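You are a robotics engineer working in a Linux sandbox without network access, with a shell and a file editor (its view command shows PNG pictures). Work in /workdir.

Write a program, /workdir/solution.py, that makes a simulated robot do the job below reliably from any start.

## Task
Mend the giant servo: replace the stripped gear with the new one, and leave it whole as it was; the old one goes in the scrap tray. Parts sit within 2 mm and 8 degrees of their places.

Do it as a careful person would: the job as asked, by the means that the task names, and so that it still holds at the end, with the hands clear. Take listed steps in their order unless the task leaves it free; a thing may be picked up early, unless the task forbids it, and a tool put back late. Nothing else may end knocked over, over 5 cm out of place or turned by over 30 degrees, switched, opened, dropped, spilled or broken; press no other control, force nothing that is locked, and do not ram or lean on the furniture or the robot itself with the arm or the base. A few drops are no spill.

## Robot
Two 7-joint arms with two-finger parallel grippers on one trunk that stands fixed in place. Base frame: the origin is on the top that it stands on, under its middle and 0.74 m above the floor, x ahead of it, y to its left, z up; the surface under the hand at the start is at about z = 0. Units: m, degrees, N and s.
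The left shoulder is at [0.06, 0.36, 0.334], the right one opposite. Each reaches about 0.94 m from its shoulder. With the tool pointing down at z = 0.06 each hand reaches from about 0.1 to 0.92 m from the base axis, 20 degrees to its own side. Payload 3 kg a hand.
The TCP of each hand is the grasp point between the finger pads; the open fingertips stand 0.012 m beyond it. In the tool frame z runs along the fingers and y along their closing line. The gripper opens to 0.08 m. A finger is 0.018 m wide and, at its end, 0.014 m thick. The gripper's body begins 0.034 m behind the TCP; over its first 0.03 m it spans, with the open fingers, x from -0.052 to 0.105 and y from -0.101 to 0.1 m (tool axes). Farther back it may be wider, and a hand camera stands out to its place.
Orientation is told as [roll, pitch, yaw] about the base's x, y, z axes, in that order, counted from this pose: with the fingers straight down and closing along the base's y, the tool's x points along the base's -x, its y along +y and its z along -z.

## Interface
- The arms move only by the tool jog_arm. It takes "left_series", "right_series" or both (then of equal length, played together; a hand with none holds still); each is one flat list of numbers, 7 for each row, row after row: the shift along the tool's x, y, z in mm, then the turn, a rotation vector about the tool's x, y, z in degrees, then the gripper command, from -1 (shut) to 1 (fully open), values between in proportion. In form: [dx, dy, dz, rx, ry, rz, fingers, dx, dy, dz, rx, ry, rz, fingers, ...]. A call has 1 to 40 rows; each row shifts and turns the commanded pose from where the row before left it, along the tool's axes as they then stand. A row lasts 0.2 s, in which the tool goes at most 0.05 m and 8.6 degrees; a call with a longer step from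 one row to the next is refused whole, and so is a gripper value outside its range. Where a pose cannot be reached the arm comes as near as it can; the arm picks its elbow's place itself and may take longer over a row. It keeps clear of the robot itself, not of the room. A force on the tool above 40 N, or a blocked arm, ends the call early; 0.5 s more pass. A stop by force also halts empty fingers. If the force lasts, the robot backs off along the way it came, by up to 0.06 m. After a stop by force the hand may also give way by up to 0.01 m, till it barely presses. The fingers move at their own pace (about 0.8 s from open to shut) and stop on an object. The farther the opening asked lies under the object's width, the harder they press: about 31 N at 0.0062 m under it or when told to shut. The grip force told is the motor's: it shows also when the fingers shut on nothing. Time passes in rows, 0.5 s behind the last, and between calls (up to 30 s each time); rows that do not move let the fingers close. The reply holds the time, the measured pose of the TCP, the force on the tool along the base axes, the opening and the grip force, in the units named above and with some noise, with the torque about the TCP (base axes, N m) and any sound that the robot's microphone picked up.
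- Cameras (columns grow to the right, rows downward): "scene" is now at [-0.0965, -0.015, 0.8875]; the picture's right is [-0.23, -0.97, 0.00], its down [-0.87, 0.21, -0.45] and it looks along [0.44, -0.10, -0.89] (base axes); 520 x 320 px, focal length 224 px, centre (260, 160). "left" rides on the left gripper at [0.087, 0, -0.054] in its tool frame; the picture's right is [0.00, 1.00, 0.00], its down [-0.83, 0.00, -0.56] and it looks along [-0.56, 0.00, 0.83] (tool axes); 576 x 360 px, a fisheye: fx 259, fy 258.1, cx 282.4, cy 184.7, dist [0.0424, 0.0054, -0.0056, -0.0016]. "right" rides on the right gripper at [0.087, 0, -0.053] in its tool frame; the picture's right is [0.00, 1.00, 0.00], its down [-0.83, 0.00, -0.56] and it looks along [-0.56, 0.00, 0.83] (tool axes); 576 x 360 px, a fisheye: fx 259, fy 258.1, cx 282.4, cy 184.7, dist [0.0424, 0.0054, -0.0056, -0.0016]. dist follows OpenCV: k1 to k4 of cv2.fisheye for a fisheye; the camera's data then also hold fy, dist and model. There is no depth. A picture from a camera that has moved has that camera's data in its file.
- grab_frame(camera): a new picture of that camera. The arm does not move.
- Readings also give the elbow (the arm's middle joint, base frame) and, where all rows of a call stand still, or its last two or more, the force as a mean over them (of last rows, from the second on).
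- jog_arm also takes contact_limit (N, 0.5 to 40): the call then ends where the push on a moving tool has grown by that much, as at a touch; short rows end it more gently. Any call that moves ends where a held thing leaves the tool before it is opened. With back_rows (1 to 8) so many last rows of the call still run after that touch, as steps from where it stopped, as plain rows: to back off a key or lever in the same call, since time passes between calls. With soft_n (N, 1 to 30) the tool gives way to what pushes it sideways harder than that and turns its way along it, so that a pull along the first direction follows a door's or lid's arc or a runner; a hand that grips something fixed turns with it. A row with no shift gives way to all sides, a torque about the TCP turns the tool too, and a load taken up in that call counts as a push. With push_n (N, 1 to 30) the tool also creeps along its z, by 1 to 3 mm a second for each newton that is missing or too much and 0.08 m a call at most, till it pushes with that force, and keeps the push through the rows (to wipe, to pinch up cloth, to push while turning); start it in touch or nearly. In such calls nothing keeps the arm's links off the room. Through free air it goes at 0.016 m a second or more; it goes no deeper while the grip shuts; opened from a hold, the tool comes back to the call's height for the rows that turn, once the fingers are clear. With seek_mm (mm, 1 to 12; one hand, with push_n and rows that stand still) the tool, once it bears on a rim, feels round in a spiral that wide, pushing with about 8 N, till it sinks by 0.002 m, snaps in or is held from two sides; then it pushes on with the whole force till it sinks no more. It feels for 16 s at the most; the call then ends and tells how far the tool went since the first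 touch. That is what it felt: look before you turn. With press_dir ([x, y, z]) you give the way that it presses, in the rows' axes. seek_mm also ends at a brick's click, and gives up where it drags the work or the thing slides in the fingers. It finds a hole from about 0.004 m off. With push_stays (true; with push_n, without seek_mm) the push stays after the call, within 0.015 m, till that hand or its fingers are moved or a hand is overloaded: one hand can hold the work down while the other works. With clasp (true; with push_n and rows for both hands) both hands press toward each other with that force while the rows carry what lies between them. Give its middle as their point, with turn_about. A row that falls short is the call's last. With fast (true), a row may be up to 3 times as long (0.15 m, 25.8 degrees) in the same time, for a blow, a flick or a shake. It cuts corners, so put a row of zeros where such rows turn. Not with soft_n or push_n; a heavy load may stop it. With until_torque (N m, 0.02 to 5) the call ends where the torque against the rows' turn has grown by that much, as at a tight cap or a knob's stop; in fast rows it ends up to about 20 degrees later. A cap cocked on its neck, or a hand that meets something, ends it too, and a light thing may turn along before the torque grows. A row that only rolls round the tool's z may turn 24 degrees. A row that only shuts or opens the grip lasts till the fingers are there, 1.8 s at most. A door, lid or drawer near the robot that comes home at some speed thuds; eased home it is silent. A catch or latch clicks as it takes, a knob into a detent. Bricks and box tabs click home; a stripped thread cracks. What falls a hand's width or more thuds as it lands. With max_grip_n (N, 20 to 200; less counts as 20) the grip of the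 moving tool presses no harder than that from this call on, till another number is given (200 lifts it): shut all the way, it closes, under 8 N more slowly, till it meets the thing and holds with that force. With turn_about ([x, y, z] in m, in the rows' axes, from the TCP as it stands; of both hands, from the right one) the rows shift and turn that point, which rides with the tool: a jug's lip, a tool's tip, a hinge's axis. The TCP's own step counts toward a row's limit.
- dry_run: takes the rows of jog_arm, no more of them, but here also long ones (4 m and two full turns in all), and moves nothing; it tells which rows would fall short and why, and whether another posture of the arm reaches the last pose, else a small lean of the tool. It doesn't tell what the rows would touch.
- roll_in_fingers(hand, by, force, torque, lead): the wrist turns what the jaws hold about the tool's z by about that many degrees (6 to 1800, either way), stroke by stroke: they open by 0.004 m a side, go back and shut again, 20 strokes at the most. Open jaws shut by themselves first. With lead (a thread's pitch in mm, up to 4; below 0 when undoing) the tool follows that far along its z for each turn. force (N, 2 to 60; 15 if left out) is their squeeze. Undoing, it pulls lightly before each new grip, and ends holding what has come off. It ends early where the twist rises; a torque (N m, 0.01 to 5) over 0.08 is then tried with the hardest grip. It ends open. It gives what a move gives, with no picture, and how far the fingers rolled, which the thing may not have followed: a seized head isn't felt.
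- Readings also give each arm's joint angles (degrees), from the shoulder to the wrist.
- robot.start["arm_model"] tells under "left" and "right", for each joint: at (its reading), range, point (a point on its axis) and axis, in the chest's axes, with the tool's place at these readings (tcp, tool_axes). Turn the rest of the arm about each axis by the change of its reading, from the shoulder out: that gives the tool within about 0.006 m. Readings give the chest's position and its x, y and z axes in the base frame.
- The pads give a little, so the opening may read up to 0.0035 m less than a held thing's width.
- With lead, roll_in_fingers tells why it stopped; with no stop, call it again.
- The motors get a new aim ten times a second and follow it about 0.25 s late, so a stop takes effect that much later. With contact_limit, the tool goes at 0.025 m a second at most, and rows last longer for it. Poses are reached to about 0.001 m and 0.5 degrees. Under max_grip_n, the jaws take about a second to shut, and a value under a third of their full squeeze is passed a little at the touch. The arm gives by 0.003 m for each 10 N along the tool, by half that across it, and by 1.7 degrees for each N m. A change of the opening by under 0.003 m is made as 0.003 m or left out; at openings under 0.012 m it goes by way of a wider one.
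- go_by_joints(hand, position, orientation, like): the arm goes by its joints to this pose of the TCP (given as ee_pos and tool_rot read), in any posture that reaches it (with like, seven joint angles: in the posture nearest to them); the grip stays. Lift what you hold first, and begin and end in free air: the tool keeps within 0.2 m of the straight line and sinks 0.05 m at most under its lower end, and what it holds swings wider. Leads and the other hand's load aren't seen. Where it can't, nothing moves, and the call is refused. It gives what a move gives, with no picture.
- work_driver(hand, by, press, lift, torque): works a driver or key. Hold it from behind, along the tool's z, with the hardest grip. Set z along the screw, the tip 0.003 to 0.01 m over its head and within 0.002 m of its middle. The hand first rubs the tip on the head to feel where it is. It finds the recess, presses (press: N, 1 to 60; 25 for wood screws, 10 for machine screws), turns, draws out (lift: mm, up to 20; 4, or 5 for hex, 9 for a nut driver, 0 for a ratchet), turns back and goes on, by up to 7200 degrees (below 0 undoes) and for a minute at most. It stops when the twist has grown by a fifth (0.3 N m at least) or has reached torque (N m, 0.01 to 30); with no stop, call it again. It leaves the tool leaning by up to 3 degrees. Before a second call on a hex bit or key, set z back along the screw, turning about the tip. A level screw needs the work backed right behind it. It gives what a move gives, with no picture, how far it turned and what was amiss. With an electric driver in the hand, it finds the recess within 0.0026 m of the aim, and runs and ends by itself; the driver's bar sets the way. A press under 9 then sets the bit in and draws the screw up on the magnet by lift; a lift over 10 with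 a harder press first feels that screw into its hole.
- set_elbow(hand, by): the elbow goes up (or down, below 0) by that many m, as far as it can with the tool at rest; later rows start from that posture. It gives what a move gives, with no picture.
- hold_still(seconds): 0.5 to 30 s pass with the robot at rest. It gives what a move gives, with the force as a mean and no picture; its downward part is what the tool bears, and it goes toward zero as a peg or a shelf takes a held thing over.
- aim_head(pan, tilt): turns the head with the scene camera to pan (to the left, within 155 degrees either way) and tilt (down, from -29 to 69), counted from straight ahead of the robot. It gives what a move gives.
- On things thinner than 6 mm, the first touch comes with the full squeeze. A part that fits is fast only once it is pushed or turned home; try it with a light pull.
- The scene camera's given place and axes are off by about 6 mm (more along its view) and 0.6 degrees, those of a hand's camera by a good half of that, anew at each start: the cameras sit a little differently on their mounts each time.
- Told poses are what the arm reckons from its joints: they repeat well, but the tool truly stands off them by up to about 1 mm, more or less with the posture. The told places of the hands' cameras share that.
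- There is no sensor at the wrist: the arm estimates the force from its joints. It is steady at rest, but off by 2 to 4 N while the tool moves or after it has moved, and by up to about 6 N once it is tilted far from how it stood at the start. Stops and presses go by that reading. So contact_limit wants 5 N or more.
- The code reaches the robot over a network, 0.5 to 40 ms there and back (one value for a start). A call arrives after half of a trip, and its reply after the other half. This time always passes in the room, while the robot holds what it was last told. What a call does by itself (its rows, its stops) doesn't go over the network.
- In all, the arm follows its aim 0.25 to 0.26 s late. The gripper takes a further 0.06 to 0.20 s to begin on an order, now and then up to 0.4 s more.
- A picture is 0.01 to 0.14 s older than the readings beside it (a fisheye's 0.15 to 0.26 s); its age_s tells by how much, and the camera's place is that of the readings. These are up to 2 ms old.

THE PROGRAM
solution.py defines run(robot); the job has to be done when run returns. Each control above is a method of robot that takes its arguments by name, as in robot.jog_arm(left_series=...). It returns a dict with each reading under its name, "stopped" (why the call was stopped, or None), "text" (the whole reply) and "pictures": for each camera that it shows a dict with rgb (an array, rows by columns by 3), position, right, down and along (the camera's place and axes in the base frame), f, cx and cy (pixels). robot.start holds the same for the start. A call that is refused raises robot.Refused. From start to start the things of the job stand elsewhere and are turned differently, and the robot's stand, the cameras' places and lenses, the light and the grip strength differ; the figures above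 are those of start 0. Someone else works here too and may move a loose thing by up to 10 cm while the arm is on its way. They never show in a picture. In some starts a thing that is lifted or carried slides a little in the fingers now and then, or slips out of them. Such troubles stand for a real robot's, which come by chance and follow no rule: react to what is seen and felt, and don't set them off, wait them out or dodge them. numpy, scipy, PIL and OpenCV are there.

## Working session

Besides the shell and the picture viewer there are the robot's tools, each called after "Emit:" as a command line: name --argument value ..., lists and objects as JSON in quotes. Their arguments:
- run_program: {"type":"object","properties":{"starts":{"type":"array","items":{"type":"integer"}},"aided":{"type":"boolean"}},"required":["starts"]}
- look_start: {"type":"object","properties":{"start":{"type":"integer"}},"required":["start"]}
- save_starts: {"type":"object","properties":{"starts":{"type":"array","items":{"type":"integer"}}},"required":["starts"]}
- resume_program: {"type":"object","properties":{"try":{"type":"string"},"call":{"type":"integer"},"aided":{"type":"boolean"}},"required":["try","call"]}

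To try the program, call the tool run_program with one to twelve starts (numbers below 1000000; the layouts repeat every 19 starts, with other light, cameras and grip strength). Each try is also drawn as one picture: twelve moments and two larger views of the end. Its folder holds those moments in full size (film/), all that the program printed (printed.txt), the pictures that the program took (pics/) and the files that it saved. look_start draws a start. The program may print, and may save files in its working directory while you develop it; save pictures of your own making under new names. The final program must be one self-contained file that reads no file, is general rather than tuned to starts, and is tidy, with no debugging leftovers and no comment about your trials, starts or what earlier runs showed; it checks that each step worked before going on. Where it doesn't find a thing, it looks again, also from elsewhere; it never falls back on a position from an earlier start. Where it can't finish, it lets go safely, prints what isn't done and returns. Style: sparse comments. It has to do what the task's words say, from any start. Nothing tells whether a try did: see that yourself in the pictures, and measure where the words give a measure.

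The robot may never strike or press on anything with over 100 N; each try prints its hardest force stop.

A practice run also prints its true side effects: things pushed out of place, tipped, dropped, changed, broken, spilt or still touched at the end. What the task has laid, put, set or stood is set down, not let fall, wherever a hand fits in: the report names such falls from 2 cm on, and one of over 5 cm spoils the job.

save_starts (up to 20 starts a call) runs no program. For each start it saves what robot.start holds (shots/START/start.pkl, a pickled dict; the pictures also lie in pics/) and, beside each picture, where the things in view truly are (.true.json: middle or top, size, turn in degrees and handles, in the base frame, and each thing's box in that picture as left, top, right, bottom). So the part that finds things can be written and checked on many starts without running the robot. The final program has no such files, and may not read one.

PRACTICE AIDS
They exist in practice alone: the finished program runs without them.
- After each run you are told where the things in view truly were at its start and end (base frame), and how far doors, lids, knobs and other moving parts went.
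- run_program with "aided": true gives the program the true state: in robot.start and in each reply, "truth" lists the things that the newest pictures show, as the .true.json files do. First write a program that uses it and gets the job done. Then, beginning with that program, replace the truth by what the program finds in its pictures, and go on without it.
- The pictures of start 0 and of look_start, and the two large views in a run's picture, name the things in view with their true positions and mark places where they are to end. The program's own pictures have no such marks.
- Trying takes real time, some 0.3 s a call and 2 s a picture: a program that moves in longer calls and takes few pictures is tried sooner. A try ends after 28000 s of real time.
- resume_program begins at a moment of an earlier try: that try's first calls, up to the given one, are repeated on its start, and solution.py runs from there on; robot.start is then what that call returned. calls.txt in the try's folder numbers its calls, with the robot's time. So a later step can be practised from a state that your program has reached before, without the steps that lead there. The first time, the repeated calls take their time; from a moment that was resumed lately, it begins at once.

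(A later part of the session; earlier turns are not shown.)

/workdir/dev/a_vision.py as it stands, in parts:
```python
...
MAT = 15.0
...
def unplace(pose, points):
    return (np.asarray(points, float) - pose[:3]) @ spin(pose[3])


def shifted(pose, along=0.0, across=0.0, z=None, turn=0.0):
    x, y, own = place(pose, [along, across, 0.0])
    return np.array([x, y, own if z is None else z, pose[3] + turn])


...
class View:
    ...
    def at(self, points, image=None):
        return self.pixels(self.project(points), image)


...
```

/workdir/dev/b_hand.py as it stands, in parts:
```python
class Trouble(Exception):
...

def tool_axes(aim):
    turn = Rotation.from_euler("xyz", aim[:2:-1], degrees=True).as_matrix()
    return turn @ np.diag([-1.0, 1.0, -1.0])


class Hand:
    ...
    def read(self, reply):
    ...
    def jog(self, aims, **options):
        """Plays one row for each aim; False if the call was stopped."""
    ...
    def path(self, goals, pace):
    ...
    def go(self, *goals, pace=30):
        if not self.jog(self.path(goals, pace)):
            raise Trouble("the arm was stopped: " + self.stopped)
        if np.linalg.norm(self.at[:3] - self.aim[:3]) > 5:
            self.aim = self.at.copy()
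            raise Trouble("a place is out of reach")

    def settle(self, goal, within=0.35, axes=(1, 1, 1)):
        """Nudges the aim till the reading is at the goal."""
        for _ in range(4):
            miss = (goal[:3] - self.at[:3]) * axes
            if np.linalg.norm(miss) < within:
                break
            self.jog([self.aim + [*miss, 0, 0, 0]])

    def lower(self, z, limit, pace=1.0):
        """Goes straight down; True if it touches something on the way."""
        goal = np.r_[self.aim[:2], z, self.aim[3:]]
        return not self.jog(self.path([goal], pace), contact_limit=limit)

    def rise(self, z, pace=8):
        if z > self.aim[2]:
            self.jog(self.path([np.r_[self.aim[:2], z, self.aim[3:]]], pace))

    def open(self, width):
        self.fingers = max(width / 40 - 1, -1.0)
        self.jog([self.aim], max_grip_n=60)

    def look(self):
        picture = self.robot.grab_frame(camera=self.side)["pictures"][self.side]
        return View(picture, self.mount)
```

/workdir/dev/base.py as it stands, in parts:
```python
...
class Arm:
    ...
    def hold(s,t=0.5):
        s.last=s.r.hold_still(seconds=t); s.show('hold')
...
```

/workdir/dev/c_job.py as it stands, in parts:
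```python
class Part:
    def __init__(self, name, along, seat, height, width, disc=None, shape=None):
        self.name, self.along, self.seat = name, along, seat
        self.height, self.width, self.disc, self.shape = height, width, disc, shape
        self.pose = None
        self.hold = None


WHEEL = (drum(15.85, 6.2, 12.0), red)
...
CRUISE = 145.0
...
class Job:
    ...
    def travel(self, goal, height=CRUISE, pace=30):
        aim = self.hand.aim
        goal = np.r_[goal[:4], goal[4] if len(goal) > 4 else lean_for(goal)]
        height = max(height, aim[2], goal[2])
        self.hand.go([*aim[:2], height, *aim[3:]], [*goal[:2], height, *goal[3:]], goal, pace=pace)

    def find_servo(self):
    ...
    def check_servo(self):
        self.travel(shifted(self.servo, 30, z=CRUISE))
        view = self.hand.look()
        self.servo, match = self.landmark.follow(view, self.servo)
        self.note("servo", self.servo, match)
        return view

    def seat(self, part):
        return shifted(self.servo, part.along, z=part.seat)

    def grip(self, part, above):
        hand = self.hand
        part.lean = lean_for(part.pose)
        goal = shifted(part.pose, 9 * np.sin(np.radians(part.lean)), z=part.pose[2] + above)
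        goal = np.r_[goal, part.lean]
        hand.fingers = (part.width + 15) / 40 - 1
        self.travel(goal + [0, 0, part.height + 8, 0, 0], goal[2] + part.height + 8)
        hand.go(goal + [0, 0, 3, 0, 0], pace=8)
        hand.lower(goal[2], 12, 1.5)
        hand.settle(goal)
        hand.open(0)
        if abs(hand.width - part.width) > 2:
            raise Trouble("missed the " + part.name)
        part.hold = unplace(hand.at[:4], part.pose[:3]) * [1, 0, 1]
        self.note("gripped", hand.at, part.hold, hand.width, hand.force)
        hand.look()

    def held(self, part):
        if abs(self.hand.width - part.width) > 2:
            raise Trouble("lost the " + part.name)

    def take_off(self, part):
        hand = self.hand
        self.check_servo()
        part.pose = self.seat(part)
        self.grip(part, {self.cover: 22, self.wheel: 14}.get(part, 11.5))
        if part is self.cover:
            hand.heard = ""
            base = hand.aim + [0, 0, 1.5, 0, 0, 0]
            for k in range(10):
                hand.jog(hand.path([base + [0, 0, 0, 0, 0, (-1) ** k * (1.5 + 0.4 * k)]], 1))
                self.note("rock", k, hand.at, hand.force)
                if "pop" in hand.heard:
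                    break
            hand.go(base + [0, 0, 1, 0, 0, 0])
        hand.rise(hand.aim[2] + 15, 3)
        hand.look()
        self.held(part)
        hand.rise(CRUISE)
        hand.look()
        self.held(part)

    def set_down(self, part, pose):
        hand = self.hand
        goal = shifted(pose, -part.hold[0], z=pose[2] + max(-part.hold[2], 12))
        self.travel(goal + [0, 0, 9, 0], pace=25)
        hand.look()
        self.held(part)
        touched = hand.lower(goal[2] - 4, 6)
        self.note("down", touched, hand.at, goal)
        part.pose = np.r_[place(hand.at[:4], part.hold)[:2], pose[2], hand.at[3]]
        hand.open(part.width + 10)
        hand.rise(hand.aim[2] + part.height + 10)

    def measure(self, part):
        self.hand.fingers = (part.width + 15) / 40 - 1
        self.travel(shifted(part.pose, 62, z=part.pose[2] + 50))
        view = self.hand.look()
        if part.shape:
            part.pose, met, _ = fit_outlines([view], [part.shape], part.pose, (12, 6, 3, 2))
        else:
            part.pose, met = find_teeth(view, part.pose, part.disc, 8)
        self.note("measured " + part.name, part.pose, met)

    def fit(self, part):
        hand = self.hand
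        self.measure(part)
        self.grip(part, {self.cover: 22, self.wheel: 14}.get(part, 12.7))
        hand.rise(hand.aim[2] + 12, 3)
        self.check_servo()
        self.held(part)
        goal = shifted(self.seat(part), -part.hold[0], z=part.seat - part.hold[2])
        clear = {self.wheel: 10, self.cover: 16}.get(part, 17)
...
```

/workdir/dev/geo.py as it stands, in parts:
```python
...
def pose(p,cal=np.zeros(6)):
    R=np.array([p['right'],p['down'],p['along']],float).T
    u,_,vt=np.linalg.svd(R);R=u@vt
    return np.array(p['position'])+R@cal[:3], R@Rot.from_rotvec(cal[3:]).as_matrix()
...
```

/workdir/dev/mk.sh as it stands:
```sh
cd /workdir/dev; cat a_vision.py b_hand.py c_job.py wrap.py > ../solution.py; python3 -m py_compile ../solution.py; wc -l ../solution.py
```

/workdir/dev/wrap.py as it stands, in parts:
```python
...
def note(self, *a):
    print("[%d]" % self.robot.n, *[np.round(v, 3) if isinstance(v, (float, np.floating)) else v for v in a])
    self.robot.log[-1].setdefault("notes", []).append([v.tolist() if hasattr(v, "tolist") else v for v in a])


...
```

Emit:
resume_program --try "runs/013_start3" --call 45

```text
start 3: the program ran to its end; ended at 195 s after 162 calls; force stops 0; side effects: giant cover is still touched; picture: runs/015_start3/film.png
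truly, at the start (base frame, m): new gear middle [0.205, -0.09, 0.03], turned -90.0 degrees; gear cover middle [0.225, 0.06, 0.083], turned -90.0 degrees; servo wheel middle [0.225, 0.041, 0.107], turned -90.0 degrees; scrap tray top [0.305, -0.19, 0.019], turned -90.0 degrees; giant servo leaflet middle [0.54, 0.023, 0.133], turned -87.0 degrees; spares box leaflet middle [0.864, 0.62, 0.273], turned -90.0 degrees; scrap tray middle [0.305, -0.19, 0.026], turned -90.0 degrees; club t-shirt middle [0.394, -0.415, 0.035], its own corners (two of the hem, then the upper outer ends) [[0.313, -0.41, 0.002], [0.389, -0.392, 0.001], [0.41, -0.513, 0.001], [0.333, -0.342, 0.003]], the middle of its top edge [0.486, -0.468, 0.002], 17% lying open
truly, at the end (base frame, m): new gear middle [0.205, -0.09, 0.03], turned -90.0 degrees; output gear middle [0.225, 0.041, 0.096], turned -90.0 degrees; gear cover middle [0.225, 0.06, 0.083], turned -90.0 degrees; servo wheel middle [0.297, 0.25, 0.022], turned -90.0 degrees; scrap tray top [0.305, -0.19, 0.019], turned -90.0 degrees; giant servo middle [0.225, 0.06, 0.054], turned -90.0 degrees; servo board middle [0.265, 0.06, 0.015], turned -90.0 degrees; scrap tray middle [0.305, -0.19, 0.026], turned -90.0 degrees; giant servo leaflet middle [0.54, 0.023, 0.133], turned -87.0 degrees
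dz 0 (2, -2, 3, -3, 4, -4) rows 1 fz 0.9 no pop [ 0.   0.  -0.6 -0.4  0.1 -2.7]
dz 1 (2, -2, 3, -3, 4, -4) rows 1 fz -0.4 no pop [ 0.1  0.1 -0.1 -0.5  0.1 -2.5]
dz 2 (2, -2, 3, -3, 4, -4) rows 1 fz -2.7 no pop [-0.2  0.1  1.  -0.4 -0.1 -2.8]
      X[44] t=86.2 ['heard: pop']
dz 3 (2, -2, 3, -3, 4, -4) rows 1 fz -7.7 POP at 0 [ 1.  -0.2  2.8 -0.3 -0.1  2. ]
      X[46] t=89.2 ['heard: snap']
      X[56] t=97.5 ['heard: pop']
dz 4 (2, -2, 3, -3, 4, -4) rows 1 fz -9.5 POP at 0 [ 1.  -0.3  3.8 -0.1  0.1  2. ]
      X[58] t=100.6 ['heard: snap']
dz 0 (2, -2, 3, -3, 4, -4) rows 4 fz 1.4 no pop [-0.2 -0.1 -0.5 -0.2 -0.1 -2.9]
dz 1 (2, -2, 3, -3, 4, -4) rows 4 fz 2.1 no pop [ 0.1  0.   0.  -0.1 -0.1 -2.5]
dz 2 (2, -2, 3, -3, 4, -4) rows 4 fz -1.5 no pop [ 0.3  0.1  2.5 -0.1  0.  -3. ]
      X[113] t=154.3 ['heard: pop']
dz 3 (2, -2, 3, -3, 4, -4) rows 4 fz -7.7 POP at 0 [ 1.1  0.8  3.1 -0.3 -0.2  1.9]
      X[115] t=157.3 ['heard: snap']
      X[125] t=165.9 ['heard: pop']
dz 4 (2, -2, 3, -3, 4, -4) rows 4 fz -8.6 POP at 0 [ 1.   0.4  4.1 -0.4 -0.1  1.8]
      X[127] t=169.0 ['heard: snap']
dz 2 (-2, -3, -4, -5) rows 1 fz -4.4 no pop [ 0.  -0.6  0.7 -0.2  0.  -3.5]
dz 3 (-2, -3, -4, -5) rows 1 fz -5.8 no pop [-0.1 -0.1  1.6 -0.1  0.  -3.5]
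END t=195 calls=162 {}
```

```bash
cd /workdir/dev; python3 - <<'E'
s=open('b_hand.py').read()
s=s.replace('''        if not self.jog(self.path(goals, pace)):
            raise Trouble("the arm was stopped: " + self.stopped)
''','''        aims = self.path(goals, pace)
        if not self.jog(aims + aims[-1:] * 2):
            raise (Slip if "left the tool" in self.stopped else Trouble)(self.stopped)
''')
s=s.replace('''def tool_axes''','''class Slip(Trouble):
    pass


def tool_axes''')
open('b_hand.py','w').write(s)
s=open('c_job.py').read()
s=s.replace('''raise Trouble("lost the " + part.name)''','''raise Slip("lost the " + part.name)''')
s=s.replace('''        if abs(self.hand.width - part.width) > 2:
            raise Slip''','''        if abs(self.hand.width - part.width) > 2 or "left the tool" in str(self.hand.stopped):
            raise Slip''')
s=s.replace('''raise Trouble("missed the " + part.name)''','''raise Slip("missed the " + part.name)''')
i=s.index('    def take_off');j=s.index('    def set_down')
s=s[:i]+'''    def take_off(self, part):
        hand = self.hand
        self.check_servo()
        part.pose = self.seat(part)
        self.grip(part, {self.cover: 22, self.wheel: 14}.get(part, 11.5))
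        if part is self.cover and part.fast:
            hand.heard = ""
            base = np.r_[hand.aim[:2], hand.at[2], hand.aim[3:]]
            for k in range(12):
                pull = [0, 0, 2.5 + 0.25 * k, 0, 0, 0]
                hand.jog([base + pull + [0, 0, 0, 0, 0, (0, 2.5, -2.5)[k % 3]]])
                self.note("rock", k, hand.at - base, hand.force)
                if "pop" in hand.heard:
                    break
            else:
                hand.go(base)
                raise Trouble("the cover does not come off")
            hand.go(base + pull)
        part.fast = False
        self.lift(part)

    def lift(self, part):
        hand = self.hand
        hand.rise(hand.aim[2] + 16, 3)
        self.held(part)
        hand.look()

'''+s[j:]
s=s.replace("        self.hold = None\n","        self.hold = None\n        self.fast = True\n")
s=s.replace('''        self.held(part)
        touched = hand.lower(goal[2] - 4, 6)
''','''        self.held(part)
        touched = hand.lower(goal[2] - 4, 6)
        self.held(part)
''')
i=s.index('    def fit(self')
s=s[:i]+'''    def fetch(self, part):
        self.measure(part)
        self.grip(part, {self.cover: 22, self.wheel: 14}.get(part, 12.7))
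        self.lift(part)

    def fit(self, part):
        hand = self.hand
        self.check_servo()
        self.held(part)
        goal = shifted(self.seat(part), -part.hold[0], z=part.seat - part.hold[2])
        clear = {self.wheel: 10, self.cover: 16}.get(part, 17)
        for dx, dy in [(0, 0), (1.2, 0), (-1.2, 0), (0, 1.2), (0, -1.2)]:
            aim = shifted(goal, dx, dy)
            self.travel(np.r_[aim + [0, 0, clear, 0], part.lean], 0, pace=8)
            hand.settle(aim, axes=(1, 1, 0))
            if not dx and not dy:
                hand.look()
            self.held(part)
            hand.heard = ""
            touched = hand.lower(goal[2] - 3, 7)
            self.held(part)
            self.note("insert", touched, hand.at - np.r_[goal, 0, 0], hand.force)
            if part.shape and hand.at[2] - goal[2] < 2.5:
                hand.lower(goal[2] - 12, 27)
                self.note("press", hand.at - np.r_[goal, 0, 0], hand.force, hand.heard)
                if "snap" in hand.heard:
                    break
            elif hand.at[2] - goal[2] < 1.3:
                break
            hand.rise(goal[2] + clear, 4)
        else:
            raise Trouble("the " + part.name + " does not go on")
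        hand.open(part.width + 12)
        hand.rise(CRUISE)

    def shift(self, part, deliver):
        for _ in range(4):
            try:
                if part.pose is None:
                    self.take_off(part)
                else:
                    self.fetch(part)
                return deliver(part)
            except Slip as slip:
                self.note("SLIP", part.name, str(slip), self.hand.at)
                self.hand.look()
                self.hand.open(50)
                self.hand.rise(CRUISE)
                self.travel(shifted(self.hand.aim[:4], 40, z=200))
                self.hand.look()
                t = self.true({"wheel": "servo wheel", "cover": "gear cover"}.get(part.name, part.name))
                self.note("LIES", t)
                part.pose = np.r_[t[:2], t[2] - part.height / 2, self.servo[3]]
                if t[4] > 5:
                    raise Trouble("tilted")
                if np.linalg.norm(part.pose[:3] - self.seat(part)[:3]) < 4:
                    part.pose = None

    def scrap(self, part):
        self.travel(shifted(shifted(self.home, -250, -80, turn=-90), 40, z=CRUISE))
        self.hand.look()
        self.set_down(self.old, np.r_[self.true("scrap tray")[:2], 19, 0])

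    def run(self):
        self.find_servo()
        home = self.home = self.servo.copy()
        spots = {self.wheel: (-95, -72), self.cover: (155, -72), self.output: (90, -72), self.brass: (-150, -72)}
        for part, spot in spots.items():
            self.shift(part, lambda part: self.set_down(part, shifted(home, *spot, z=MAT)))
        self.shift(self.old, self.scrap)
        self.new.pose = np.r_[self.true("new gear")[:2], 25, home[3]]
        for part in (self.new, self.brass, self.output, self.cover, self.wheel):
            self.shift(part, self.fit)
        self.check_servo()
'''
s=s.replace('''        self.travel(shifted(part.pose, 62, z=part.pose[2] + 50))
''','''        goal = shifted(part.pose, 62, z=part.pose[2] + 50)
        if abs(unplace(self.servo, goal[:3])[0]) < 85:
            goal[2] = 95
        self.travel(goal)
''')
open('c_job.py','w').write(s)
E
sh mk.sh
```

```text
620 ../solution.py
```

Emit:
run_program --starts '[1,2,3,4,5,6,7,8,9,13,15,19]' --aided true

```text
start 1: the program ran to its end; ended at 259 s after 196 calls; force stops 0; side effects: giant second is still touched; picture: runs/016_start1/film.png
truly, at the start (base frame, m): new gear middle [0.255, -0.04, 0.03], turned -90.0 degrees; gear cover middle [0.275, 0.11, 0.083], turned -90.0 degrees; servo wheel middle [0.275, 0.091, 0.107], turned -90.0 degrees; scrap tray top [0.355, -0.14, 0.019], turned -90.0 degrees; giant servo leaflet middle [0.56, 0.11, 0.133], turned -90.0 degrees; scrap tray middle [0.355, -0.14, 0.026], turned -90.0 degrees; giant servo middle [0.275, 0.11, 0.054], turned -90.0 degrees; servo board middle [0.315, 0.11, 0.015], turned -90.0 degrees; club t-shirt middle [0.444, -0.365, 0.035], its own corners (two of the hem, then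 the upper outer ends) [[0.363, -0.36, 0.002], [0.439, -0.342, 0.001], [0.46, -0.463, 0.001], [0.383, -0.292, 0.003]], the middle of its top edge [0.536, -0.418, 0.002], 17% lying open
truly, at the end (base frame, m): new gear middle [0.274, 0.129, 0.079], turned -90.0 degrees; brass gear middle [0.274, 0.11, 0.101], turned -90.0 degrees; output gear middle [0.344, 0.2, 0.026], turned -90.0 degrees; gear cover middle [0.344, 0.265, 0.029], turned -90.0 degrees; servo wheel middle [0.346, 0.015, 0.022], turned -90.0 degrees; scrap tray top [0.355, -0.14, 0.019], turned -90.0 degrees; giant servo middle [0.274, 0.11, 0.054], turned -90.0 degrees; servo board middle [0.315, 0.11, 0.015], turned -90.0 degrees; scrap tray middle [0.355, -0.14, 0.026], turned -90.0 degrees; giant servo leaflet middle [0.56, 0.11, 0.133], turned -90.0 degrees
  0.  -7.3]
      T[175] brass gear [274, 110, 96, -90.0, 0] rel [ 0.5 -0.6 -7.1]
[175] insert True [ 0.42  1.19 11.7  -0.06  0.1  -0.1 ] [ 1.2 -0.1  0.5]
      T[176] brass gear [273, 110, 101, -90.0, 0] rel [ 0.7 -0.4 -7.3]
      T[177] brass gear [273, 107, 101, -90.0, 0] rel [ 0.4 -0.7 -7.2]
      T[179] brass gear [274, 108, 101, -90.0, 0] rel [ 0.5 -0.5 -7. ]
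      T[181] brass gear [273, 107, 101, -90.0, 0] rel [ 0.8 -0.3 -7. ]
      T[182] brass gear [273, 108, 96, -90.0, 0] rel [ 0.5  0.2 -7.5]
[182] insert True [-0.58 -1.61 12.1  -0.06  0.   -0.1 ] [ 0.6 -0.7  0.6]
      T[183] brass gear [273, 108, 101, -90.0, 0] rel [ 0.6  0.  -7.2]
      T[184] brass gear [272, 109, 101, -90.0, 0] rel [ 0.5  0.4 -7.2]
      T[186] brass gear [272, 110, 101, -90.0, 0] rel [ 0.7  0.2 -6.9]
      T[187] brass gear [273, 110, 102, -90.0, 0] rel [ 0.5  0.  -7.1]
      T[188] brass gear [273, 109, 102, -90.0, 0] rel [ 0.7 -0.1 -6.7]
      T[189] brass gear [272, 109, 96, -90.0, 0] rel [ 0.4 -0.2 -7.5]
[189] insert True [-1.48 -0.21 12.1  -0.06  0.   -0.1 ] [-1.   0.1  0.4]
      T[190] brass gear [272, 109, 101, -90.0, 0] rel [ 0.3 -0.2 -7.8]
      T[191] brass gear [274, 108, 101, -90.0, 0] rel [ 0.5 -0.3 -7.6]
      T[192] brass gear [275, 109, 101, -90.0, 0] rel [ 0.4 -0.4 -7.3]
      T[193] brass gear [275, 110, 95, -90.0, 0] rel [ 0.8  0.  -6.8]
[193] insert True [ 1.12  0.59 10.4  -0.06  0.1  -0.1 ] [ 1.7 -2.   0.2]
      T[194] brass gear [274, 110, 101, -90.0, 0] rel [-0.2 -0.1 -7.3]
Traceback (most recent call last):
  File "solution.py", line 611, in run
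    _run(spy)
    ~~~~^^^^^
  File "solution.py", line 605, in <lambda>
    _run = globals().get("run") or (lambda robot: Job(robot).run())
                                                  ~~~~~~~~~~~~~~^^
  File "solution.py", line 557, in run
    self.shift(part, self.fit)
    ~~~~~~~~~~^^^^^^^^^^^^^^^^
  File "solution.py", line 527, in shift
    return deliver(part)
  File "solution.py", line 516, in fit
    raise Trouble("the " + part.name + " does not go on")
<run_path>.Trouble: the brass gear does not go on

END t=259 calls=196 {'new gear': [274, 129, 79, -90.0, 0], 'gear cover': [344, 265, 29, -90.0, 0], 'servo wheel': [346, 15, 22, -90.0, 0], 'giant servo leaflet': [560, 110, 133, -90.0, 0], 'scrap tray': [355, -140, 26, -90.0, 0], 'giant servo': [274, 110, 54, -90.0, 0], 'output gear': [344, 200, 26, -90.0, 0], 'stripped gear': [356, -139, 24, 157.0, 0], 'brass gear': [274, 110, 101, -90.0, 0]}

start 2: the program ran to its end; ended at 302 s after 218 calls; force stops 1, the hardest at 40 N; side effects: none; picture: runs/016_start2/film.png
truly, at the start (base frame, m): new gear middle [0.255, -0.04, 0.03], turned -90.0 degrees; gear cover middle [0.275, 0.11, 0.083], turned -90.0 degrees; servo wheel middle [0.275, 0.091, 0.107], turned -90.0 degrees; scrap tray top [0.355, -0.14, 0.019], turned -90.0 degrees; giant servo leaflet middle [0.573, -0.008, 0.133], turned -92.0 degrees; scrap tray middle [0.355, -0.14, 0.026], turned -90.0 degrees; servo board middle [0.315, 0.11, 0.015], turned -90.0 degrees; giant servo middle [0.275, 0.11, 0.054], turned -90.0 degrees; club t-shirt middle [0.444, -0.365, 0.035], its own corners (two of the hem, then the upper outer ends) [[0.363, -0.36, 0.002], [0.439, -0.342, 0.001], [0.46, -0.463, 0.001], [0.383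, -0.292, 0.003]], the middle of its top edge [0.536, -0.418, 0.002], 17% lying open
truly, at the end (base frame, m): new gear middle [0.274, 0.129, 0.079], turned -90.0 degrees; gear cover middle [0.274, 0.11, 0.083], turned -90.0 degrees; servo wheel middle [0.274, 0.091, 0.107], turned -90.0 degrees; stripped gear middle [0.357, -0.14, 0.024], turned 180.0 degrees; scrap tray top [0.355, -0.14, 0.019], turned -90.0 degrees; giant servo middle [0.274, 0.11, 0.054], turned -90.0 degrees; servo board middle [0.315, 0.11, 0.015], turned -90.0 degrees; scrap tray middle [0.355, -0.14, 0.026], turned -90.0 degrees; giant servo leaflet middle [0.573, -0.008, 0.133], turned -92.0 degrees
at 40 N']
      X[201] t=279.8 ['stops so far: 1, the hardest at 40 N']
      T[201] servo wheel [346, 16, 22, -90.0, 2] rel [-0.2  0.4 -6.4]
[201] gripped [346.2  15.6  28.4  90.6   0.    0.4] [ -0.02  -0.   -13.4 ] 30.7 [ 1.1 -0.7 -0.6]
      X[203] t=281.7 ['stops so far: 1, the hardest at 40 N']
      T[203] servo wheel [346, 16, 38, -90.0, 2] rel [-0.1  0.3 -6.7]
      X[205] t=284.9 ['stops so far: 1, the hardest at 40 N']
      T[205] servo wheel [273, 139, 139, -90.0, 2] rel [-0.2  0.  -6. ]
      T[206] servo wheel [274, 139, 139, -90.0, 2] rel [ 0.8  0.  -6. ]
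[206] servo [273.44 109.     0.    90.2 ] 0.957
      X[207] t=288.4 ['stops so far: 1, the hardest at 40 N']
      T[207] servo wheel [274, 90, 118, -90.0, 2] rel [ 0.1 -0.2 -6.6]
      X[208] t=289.1 ['stops so far: 1, the hardest at 40 N']
      X[209] t=289.9 ['stops so far: 1, the hardest at 40 N']
      T[209] servo wheel [273, 90, 118, -90.0, 2] rel [ 0.2 -0.3 -6.3]
      X[210] t=290.6 ['stops so far: 1, the hardest at 40 N']
      T[210] servo wheel [274, 90, 118, -90.0, 2] rel [ 0.1 -0.1 -6.1]
      X[211] t=291.3 ['stops so far: 1, the hardest at 40 N']
      X[213] t=294.8 ['stops so far: 1, the hardest at 40 N']
      T[213] output gear [274, 91, 96, -90.0, 2] rel [  0.2   0.4 -18.6]
      T[213] servo wheel [274, 91, 109, -90.0, 2] rel [ 0.2  0.4 -5.6]
[213] insert True [ 0.29  0.48  0.2  -0.   -0.1   0.1 ] [ 1.5 -0.3  0.5]
      X[214] t=298.1 ['heard: snap', 'stops so far: 1, the hardest at 40 N']
      T[214] output gear [274, 91, 96, -90.0, 3] rel [ -0.6  -0.3 -17.4]
      T[214] servo wheel [275, 92, 107, -90.0, 3] rel [ 0.4  0.7 -6.4]
[214] press [ 1.09  1.18 -1.   -0.   -0.3  -0.2 ] [-2.4 -0.5  2.2] heard: snap
      X[215] t=299.0 ['stops so far: 1, the hardest at 40 N']
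      T[215] output gear [274, 91, 96, -90.0, 0] rel [ -0.5  -0.2 -17.3]
      T[215] servo wheel [274, 91, 107, -90.0, 0] rel [-0.5 -0.2 -6.3]
      X[216] t=300.5 ['stops so far: 1, the hardest at 40 N']
      X[217] t=302.0 ['stops so far: 1, the hardest at 40 N']
[218] servo [273.16 109.33   0.    90.26] 0.968
END t=302 calls=218 {'new gear': [274, 129, 79, -90.0, 0], 'gear cover': [274, 110, 83, -90.0, 0], 'servo wheel': [274, 91, 107, -90.0, 0], 'giant servo leaflet': [573, -8, 133, -92.0, 0], 'scrap tray': [355, -140, 26, -90.0, 0], 'giant servo': [274, 110, 54, -90.0, 0], 'output gear': [274, 91, 96, -90.0, 0], 'stripped gear': [357, -140, 24, 180.0, 0], 'brass gear': [275, 110, 84, -90.0, 0]}

start 3: the program ran to its end; ended at 290 s after 211 calls; force stops 1, the hardest at 40 N; side effects: none; picture: runs/016_start3/film.png
truly, at the start (base frame, m): new gear middle [0.205, -0.09, 0.03], turned -90.0 degrees; gear cover middle [0.225, 0.06, 0.083], turned -90.0 degrees; servo wheel middle [0.225, 0.041, 0.107], turned -90.0 degrees; scrap tray top [0.305, -0.19, 0.019], turned -90.0 degrees; giant servo leaflet middle [0.54, 0.023, 0.133], turned -87.0 degrees; spares box leaflet middle [0.864, 0.62, 0.273], turned -90.0 degrees; scrap tray middle [0.305, -0.19, 0.026], turned -90.0 degrees; club t-shirt middle [0.394, -0.415, 0.035], its own corners (two of the hem, then the upper outer ends) [[0.313, -0.41, 0.002], [0.389, -0.392, 0.001], [0.41, -0.513, 0.001], [0.333, -0.342, 0.003]], the middle of its top edge [0.486, -0.468, 0.002], 17% lying open
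truly, at the end (base frame, m): gear cover middle [0.225, 0.06, 0.083], turned -90.0 degrees; servo wheel middle [0.225, 0.041, 0.107], turned -89.0 degrees; giant servo middle [0.225, 0.06, 0.054], turned -90.0 degrees; servo board middle [0.265, 0.06, 0.015], turned -90.0 degrees; giant servo leaflet middle [0.54, 0.023, 0.133], turned -87.0 degrees
  X[191] t=265.8 ['stops so far: 1, the hardest at 40 N']
      X[192] t=266.9 ['stops so far: 1, the hardest at 40 N']
      X[193] t=267.6 ['stops so far: 1, the hardest at 40 N']
      X[194] t=268.3 ['stops so far: 1, the hardest at 40 N']
      X[195] t=269.4 ['stops so far: 1, the hardest at 40 N']
[195] gripped [298.6 -34.   28.6  88.9   0.   -0.2] [  0.05  -0.   -13.6 ] 30.6 [-1.   0.1  0.9]
      X[197] t=271.3 ['stops so far: 1, the hardest at 40 N']
      T[197] servo wheel [299, -35, 39, -90.0, 0] rel [ 0.  -0.7 -6.1]
      X[199] t=274.8 ['stops so far: 1, the hardest at 40 N']
      T[199] servo wheel [226, 90, 138, -89.0, 0] rel [-0.2 -0.3 -6.6]
[200] servo [226.05  60.18   0.    89.66] 0.984
      X[201] t=278.2 ['stops so far: 1, the hardest at 40 N']
      T[201] servo wheel [226, 41, 118, -89.0, 0] rel [-0.3 -0.5 -6.5]
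      X[202] t=278.9 ['stops so far: 1, the hardest at 40 N']
      X[203] t=279.6 ['stops so far: 1, the hardest at 40 N']
      T[203] servo wheel [226, 40, 118, -89.0, 0] rel [ 0.3 -0.6 -6.4]
      X[204] t=280.3 ['stops so far: 1, the hardest at 40 N']
      T[204] servo wheel [226, 41, 118, -89.0, 0] rel [-0.1 -0.5 -6.6]
      X[206] t=283.4 ['stops so far: 1, the hardest at 40 N']
      T[206] servo wheel [226, 41, 108, -89.0, 0] rel [ 0.3 -0.9 -7.1]
[206] insert True [-0.24  0.67  0.5   0.04  0.    0.1 ] [-0.3  1.5  1.6]
      X[207] t=285.8 ['heard: snap', 'stops so far: 1, the hardest at 40 N']
      T[207] new gear [226, 78, 79, -91.0, 0] 
      T[207] output gear [225, 41, 96, -90.0, 1] rel [ -0.7  -1.1 -17.8]
      T[207] servo wheel [226, 41, 107, -89.0, 1] rel [ 0.3 -1.1 -6.8]
[207] press [-0.24  0.87 -0.8   0.04  0.    0.1 ] [-2.1  0.6  2.3] heard: snap
      X[208] t=286.7 ['stops so far: 1, the hardest at 40 N']
      T[208] output gear [225, 41, 96, -90.0, 0] rel [ -1.3  -0.5 -17.7]
      T[208] servo wheel [225, 41, 107, -89.0, 0] rel [-1.3 -0.5 -6.7]
      X[209] t=288.2 ['stops so far: 1, the hardest at 40 N']
      X[210] t=289.7 ['stops so far: 1, the hardest at 40 N']
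[211] servo [225.77  60.33   0.    89.73] 0.965
END t=290 calls=211 {'new gear': [226, 78, 79, -91.0, 0], 'gear cover': [225, 60, 83, -90.0, 0], 'servo wheel': [225, 41, 107, -89.0, 0], 'giant servo leaflet': [540, 23, 133, -87.0, 0], 'scrap tray': [305, -190, 26, -90.0, 0], 'giant servo': [225, 60, 54, -90.0, 0], 'output gear': [225, 41, 96, -90.0, 0], 'stripped gear': [304, -189, 24, 180.0, 0], 'brass gear': [225, 60, 84, -91.0, 0]}

start 4: the program ran to its end; ended at 287 s after 226 calls; force stops 0; side effects: giant cover is still touched; picture: runs/016_start4/film.png
truly, at the start (base frame, m): new gear middle [0.255, -0.04, 0.03], turned -90.0 degrees; gear cover middle [0.275, 0.11, 0.083], turned -90.0 degrees; servo wheel middle [0.275, 0.091, 0.107], turned -90.0 degrees; scrap tray top [0.355, -0.14, 0.019], turned -90.0 degrees; giant servo leaflet middle [0.596, 0.143, 0.133], turned -91.0 degrees; scrap tray middle [0.355, -0.14, 0.026], turned -90.0 degrees; club t-shirt middle [0.444, -0.365, 0.035], its own corners (two of the hem, then the upper outer ends) [[0.363, -0.361, 0.002], [0.439, -0.342, 0.001], [0.46, -0.463, 0.001], [0.383, -0.292, 0.003]], the middle of its top edge [0.535, -0.418, 0.002], 17% lying open; giant servo middle [0.275, 0.11, 0.054], turned -90.0 degrees; servo board middle [0.315, 0.11, 0.015], turned -90.0 degrees
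truly, at the end (base frame, m): output gear middle [0.275, 0.091, 0.096], turned -90.0 degrees; gear cover middle [0.276, 0.11, 0.084], turned -89.0 degrees; servo wheel middle [0.348, 0.016, 0.022], turned -90.0 degrees; stripped gear middle [0.356, -0.138, 0.024], turned 180.0 degrees; scrap tray top [0.355, -0.14, 0.019], turned -90.0 degrees; giant servo middle [0.275, 0.11, 0.054], turned -90.0 degrees; servo board middle [0.315, 0.11, 0.015], turned -90.0 degrees; scrap tray middle [0.355, -0.14, 0.026], turned -90.0 degrees; giant servo leaflet middle [0.596, 0.143, 0.133], turned -91.0 degrees
e [-0.18  1.38 17.3   0.26 -0.1  -0.1 ] [-0.7 -3.2  0.2]
      T[208] gear cover [275, 109, 84, -90.0, 0] rel [ -0.2   0.5 -23.9]
      T[209] gear cover [275, 109, 84, -89.0, 0] rel [  0.1   1.1 -23.9]
      T[210] gear cover [275, 109, 84, -90.0, 0] rel [  0.1   1.1 -23.9]
      T[211] output gear [275, 90, 96, -90.0, 2] rel [  0.1 -17.1 -12.3]
      T[211] gear cover [275, 109, 85, -90.0, 2] rel [  0.1   1.9 -23.3]
      T[212] output gear [275, 90, 96, -90.0, 0] rel [  0.1 -17.6 -12.2]
      T[212] gear cover [275, 109, 85, -90.0, 1] rel [  0.1   1.4 -23.2]
[212] insert True [-0.28 -0.72 17.3   0.36 -0.5  -0.1 ] [0.2 0.4 1.9]
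      T[213] output gear [275, 91, 96, -90.0, 1] rel [  0.5 -19.2 -11.9]
      T[213] gear cover [275, 111, 84, -90.0, 1] rel [  0.5   0.8 -23.9]
      T[214] output gear [275, 91, 96, -90.0, 0] rel [  0.7 -18.7 -11.9]
      T[215] gear cover [275, 110, 84, -90.0, 0] rel [  1.    0.5 -23.8]
      T[216] gear cover [274, 110, 84, -90.0, 0] rel [  0.3   1.2 -23.9]
[218] insert True [-1.48  0.38 16.9   0.26 -0.7  -0.4 ] [ 3.8 -1.9  0.2]
      T[219] gear cover [275, 111, 84, -90.0, 1] rel [  0.2   0.6 -23.8]
      T[221] gear cover [276, 110, 84, -90.0, 0] rel [  0.6   0.8 -23.8]
      T[222] gear cover [276, 110, 84, -90.0, 1] rel [  0.4   0.9 -23.8]
      T[223] output gear [275, 91, 96, -90.0, 1] rel [ -0.9 -17.7 -11.9]
      T[224] output gear [275, 91, 96, -90.0, 0] rel [ -0.6 -17.8 -12. ]
[224] insert True [ 0.42  0.48 17.1   0.46 -0.4   0.5 ] [-0.8 -2.2  0.4]
Traceback (most recent call last):
  File "solution.py", line 611, in run
    _run(spy)
    ~~~~^^^^^
  File "solution.py", line 605, in <lambda>
    _run = globals().get("run") or (lambda robot: Job(robot).run())
                                                  ~~~~~~~~~~~~~~^^
  File "solution.py", line 557, in run
    self.shift(part, self.fit)
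    ~~~~~~~~~~^^^^^^^^^^^^^^^^
  File "solution.py", line 527, in shift
    return deliver(part)
  File "solution.py", line 516, in fit
    raise Trouble("the " + part.name + " does not go on")
<run_path>.Trouble: the cover does not go on

END t=286 calls=226 {'new gear': [275, 129, 79, -93.0, 0], 'gear cover': [276, 110, 84, -90.0, 1], 'servo wheel': [348, 16, 22, -90.0, 0], 'giant servo leaflet': [596, 143, 133, -91.0, 0], 'scrap tray': [355, -140, 26, -90.0, 0], 'giant servo': [275, 110, 54, -90.0, 0], 'output gear': [275, 91, 96, -90.0, 0], 'stripped gear': [356, -138, 24, 180.0, 0], 'brass gear': [275, 110, 84, -90.0, 0]}

start 5: the program ran to its end; ended at 326 s after 246 calls; force stops 0; side effects: none; picture: runs/016_start5/film.png
truly, at the start (base frame, m): new gear middle [0.255, -0.04, 0.03], turned -90.0 degrees; gear cover middle [0.275, 0.11, 0.083], turned -90.0 degrees; servo wheel middle [0.275, 0.091, 0.107], turned -90.0 degrees; scrap tray top [0.355, -0.14, 0.019], turned -90.0 degrees; giant servo leaflet middle [0.57, 0.045, 0.133], turned -89.0 degrees; scrap tray middle [0.355, -0.14, 0.026], turned -90.0 degrees; club t-shirt middle [0.444, -0.365, 0.035], its own corners (two of the hem, then the upper outer ends) [[0.363, -0.36, 0.002], [0.439, -0.342, 0.001], [0.46, -0.463, 0.001], [0.383, -0.292, 0.003]], the middle of its top edge [0.536, -0.418, 0.002], 17% lying open; servo board middle [0.315, 0.11, 0.015], turned -90.0 degrees
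truly, at the end (base frame, m): new gear middle [0.274, 0.129, 0.079], turned -90.0 degrees; gear cover middle [0.274, 0.11, 0.083], turned -90.0 degrees; servo wheel middle [0.274, 0.09, 0.107], turned -90.0 degrees; scrap tray top [0.355, -0.138, 0.019], turned -90.0 degrees; giant servo middle [0.274, 0.11, 0.054], turned -90.0 degrees; servo board middle [0.315, 0.11, 0.015], turned -90.0 degrees; giant servo leaflet middle [0.57, 0.045, 0.133], turned -89.0 degrees; scrap tray middle [0.355, -0.138, 0.026], turned -90.0 degrees
 0.8 -6.8]
      T[210] gear cover [274, 139, 138, -90.0, 0] rel [ 0.8  1.4 -7.6]
[211] servo [273.08 109.48   0.    90.24] 0.926
      T[212] gear cover [273, 108, 99, -90.0, 0] rel [ 0.3  0.5 -7.6]
      T[213] gear cover [274, 109, 99, -90.0, 0] rel [ 0.3  0.5 -7.3]
      T[214] gear cover [273, 110, 99, -90.0, 0] rel [ 0.2  0.6 -7.3]
      T[215] gear cover [274, 109, 99, -90.0, 0] rel [ 0.3  0.7 -7.1]
      T[216] gear cover [273, 110, 99, -90.0, 0] rel [ 0.2  0.7 -7.1]
      T[218] gear cover [274, 110, 84, -90.0, 0] rel [ 0.1  1.  -7.3]
[218] insert True [ 0.81  0.08  1.3   0.06  0.1  -0.2 ] [ 0.2 -1.2  2.3]
      X[219] t=291.2 ['heard: snap']
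      T[219] gear cover [274, 110, 83, -90.0, 0] rel [ 0.1  1.2 -7.1]
[219] press [ 0.81 -0.12  0.1  -0.04  0.1  -0.3 ] [ 2.  -0.6  1.5] heard: snap
[223] measured wheel [344.94  15.07  15.    89.52] 0.967
      T[231] servo wheel [345, 15, 22, -90.0, 1] rel [ 0.  -0.3 -7.9]
[231] gripped [345.   15.3  29.9  89.8   0.1  -0.2] [ -0.23   0.   -14.9 ] 30.7 [-0.9  0.5  0.5]
      T[233] servo wheel [344, 15, 38, -90.0, 1] rel [-0.1 -0.2 -7.7]
      T[235] servo wheel [273, 138, 136, -90.0, 1] rel [ 0.2  0.  -8.3]
[236] servo [272.88 109.04   0.    90.32] 0.948
      T[237] servo wheel [273, 89, 118, -90.0, 1] rel [ 0.1  0.1 -7.4]
      T[238] servo wheel [274, 91, 118, -90.0, 1] rel [ 0.7  0.3 -7.7]
      T[239] servo wheel [273, 90, 118, -90.0, 1] rel [-0.2 -0.5 -7.5]
      T[241] output gear [274, 91, 96, -90.0, 1] rel [  0.2   0.2 -20.6]
      T[241] servo wheel [274, 91, 108, -90.0, 1] rel [ 0.2  0.2 -8.6]
[241] insert True [ 0.81  0.43  0.7  -0.12 -0.1  -0.2 ] [-0.9 -0.8  2.7]
      X[242] t=322.0 ['heard: snap']
      T[242] output gear [274, 90, 96, -90.0, 2] rel [  0.   -0.9 -19.1]
      T[242] servo wheel [275, 91, 107, -90.0, 2] rel [ 1.   0.1 -8.1]
[242] press [ 1.01  0.53 -0.8  -0.12 -0.2  -0.2 ] [-1.1  2.5  1.5] heard: snap
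      T[243] output gear [274, 90, 96, -90.0, 0] rel [  0.8   0.1 -19.2]
      T[243] servo wheel [274, 90, 107, -90.0, 0] rel [ 0.8  0.1 -8.2]
[246] servo [272.78 109.05   0.    90.3 ] 0.949
END t=326 calls=246 {'new gear': [274, 129, 79, -90.0, 0], 'gear cover': [274, 110, 83, -90.0, 0], 'servo wheel': [274, 90, 107, -90.0, 0], 'giant servo leaflet': [570, 45, 133, -89.0, 0], 'scrap tray': [355, -138, 26, -90.0, 0], 'giant servo': [274, 110, 54, -90.0, 0], 'output gear': [274, 90, 96, -90.0, 0], 'stripped gear': [356, -140, 24, 180.0, 0], 'brass gear': [274, 110, 84, -90.0, 0]}

start 6: the program ran to its end; ended at 320 s after 240 calls; force stops 1, the hardest at 40 N; side effects: none; picture: runs/016_start6/film.png
truly, at the start (base frame, m): new gear middle [0.255, -0.04, 0.03], turned -90.0 degrees; gear cover middle [0.275, 0.11, 0.083], turned -90.0 degrees; servo wheel middle [0.275, 0.091, 0.107], turned -90.0 degrees; scrap tray top [0.355, -0.14, 0.019], turned -90.0 degrees; giant servo leaflet middle [0.575, 0.085, 0.133], turned -83.0 degrees; scrap tray middle [0.355, -0.14, 0.026], turned -90.0 degrees; club t-shirt middle [0.444, -0.365, 0.035], its own corners (two of the hem, then the upper outer ends) [[0.363, -0.361, 0.002], [0.439, -0.342, 0.001], [0.46, -0.463, 0.001], [0.383, -0.292, 0.003]], the middle of its top edge [0.535, -0.418, 0.002], 17% lying open; spares box leaflet middle [0.914, 0.67, 0.273], turned -90.0 degrees; servo board middle [0.315, 0.11, 0.015], turned -90.0 degrees; giant servo middle [0.275, 0.11, 0.054], turned -90.0 degrees
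truly, at the end (base frame, m): gear cover middle [0.275, 0.11, 0.083], turned -90.0 degrees; servo wheel middle [0.275, 0.091, 0.107], turned -87.0 degrees; stripped gear middle [0.356, -0.139, 0.024], turned -180.0 degrees; scrap tray top [0.355, -0.14, 0.019], turned -90.0 degrees; giant servo middle [0.275, 0.11, 0.054], turned -90.0 degrees; servo board middle [0.315, 0.11, 0.015], turned -90.0 degrees; giant servo leaflet middle [0.575, 0.085, 0.133], turned -83.0 degrees; scrap tray middle [0.355, -0.14, 0.026], turned -90.0 degrees
] t=296.2 ['stops so far: 1, the hardest at 40 N']
      X[223] t=296.9 ['stops so far: 1, the hardest at 40 N']
      X[224] t=297.6 ['stops so far: 1, the hardest at 40 N']
      X[225] t=298.7 ['stops so far: 1, the hardest at 40 N']
      T[225] servo wheel [348, 16, 23, -90.0, 4] rel [-0.6  0.5 -6.4]
[225] gripped [348.6  15.5  29.4  87.2   0.   -0.3] [ -0.05   0.   -14.4 ] 30.4 [-1.1  0.8 -3.4]
      X[227] t=300.6 ['stops so far: 1, the hardest at 40 N']
      T[227] servo wheel [348, 16, 38, -90.0, 4] rel [ 0.1  0.3 -6.7]
      X[229] t=303.7 ['stops so far: 1, the hardest at 40 N']
      T[229] servo wheel [275, 140, 138, -87.0, 4] rel [ 0.  -0.3 -6.8]
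[230] servo [275.67 108.83   0.    89.94] 0.934
      X[231] t=307.2 ['stops so far: 1, the hardest at 40 N']
      T[231] servo wheel [275, 91, 118, -87.0, 4] rel [-0.1  0.  -7.2]
      X[232] t=307.9 ['stops so far: 1, the hardest at 40 N']
      T[232] servo wheel [275, 90, 118, -87.0, 4] rel [-0.3  0.1 -7.3]
      X[233] t=308.6 ['stops so far: 1, the hardest at 40 N']
      X[235] t=311.9 ['stops so far: 1, the hardest at 40 N']
      T[235] output gear [275, 91, 96, -90.0, 1] rel [ -0.2   0.3 -19.5]
      T[235] servo wheel [275, 91, 109, -87.0, 4] rel [-0.2  0.3 -6.5]
[235] insert True [-0.45  0.71  0.1  -0.14  0.1  -0.1 ] [-2.5 -2.1  0.8]
      X[236] t=315.2 ['heard: snap', 'stops so far: 1, the hardest at 40 N']
      T[236] output gear [275, 91, 96, -90.0, 3] rel [  0.8   0.3 -18.2]
      T[236] gear cover [275, 110, 83, -90.0, 0] 
      T[236] servo wheel [274, 91, 107, -87.0, 4] rel [-0.2  0.3 -7.2]
      T[236] giant servo [275, 110, 54, -90.0, 0] 
[236] press [-1.45  0.71 -1.2  -0.14  0.2  -0.1 ] [-3.7  0.6  1.7] heard: snap
      X[237] t=317.0 ['stops so far: 1, the hardest at 40 N']
      T[237] output gear [275, 91, 96, -90.0, 0] rel [  1.2   0.4 -18.2]
      T[237] servo wheel [275, 91, 107, -87.0, 0] rel [ 1.2  0.4 -7.2]
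      X[238] t=318.5 ['stops so far: 1, the hardest at 40 N']
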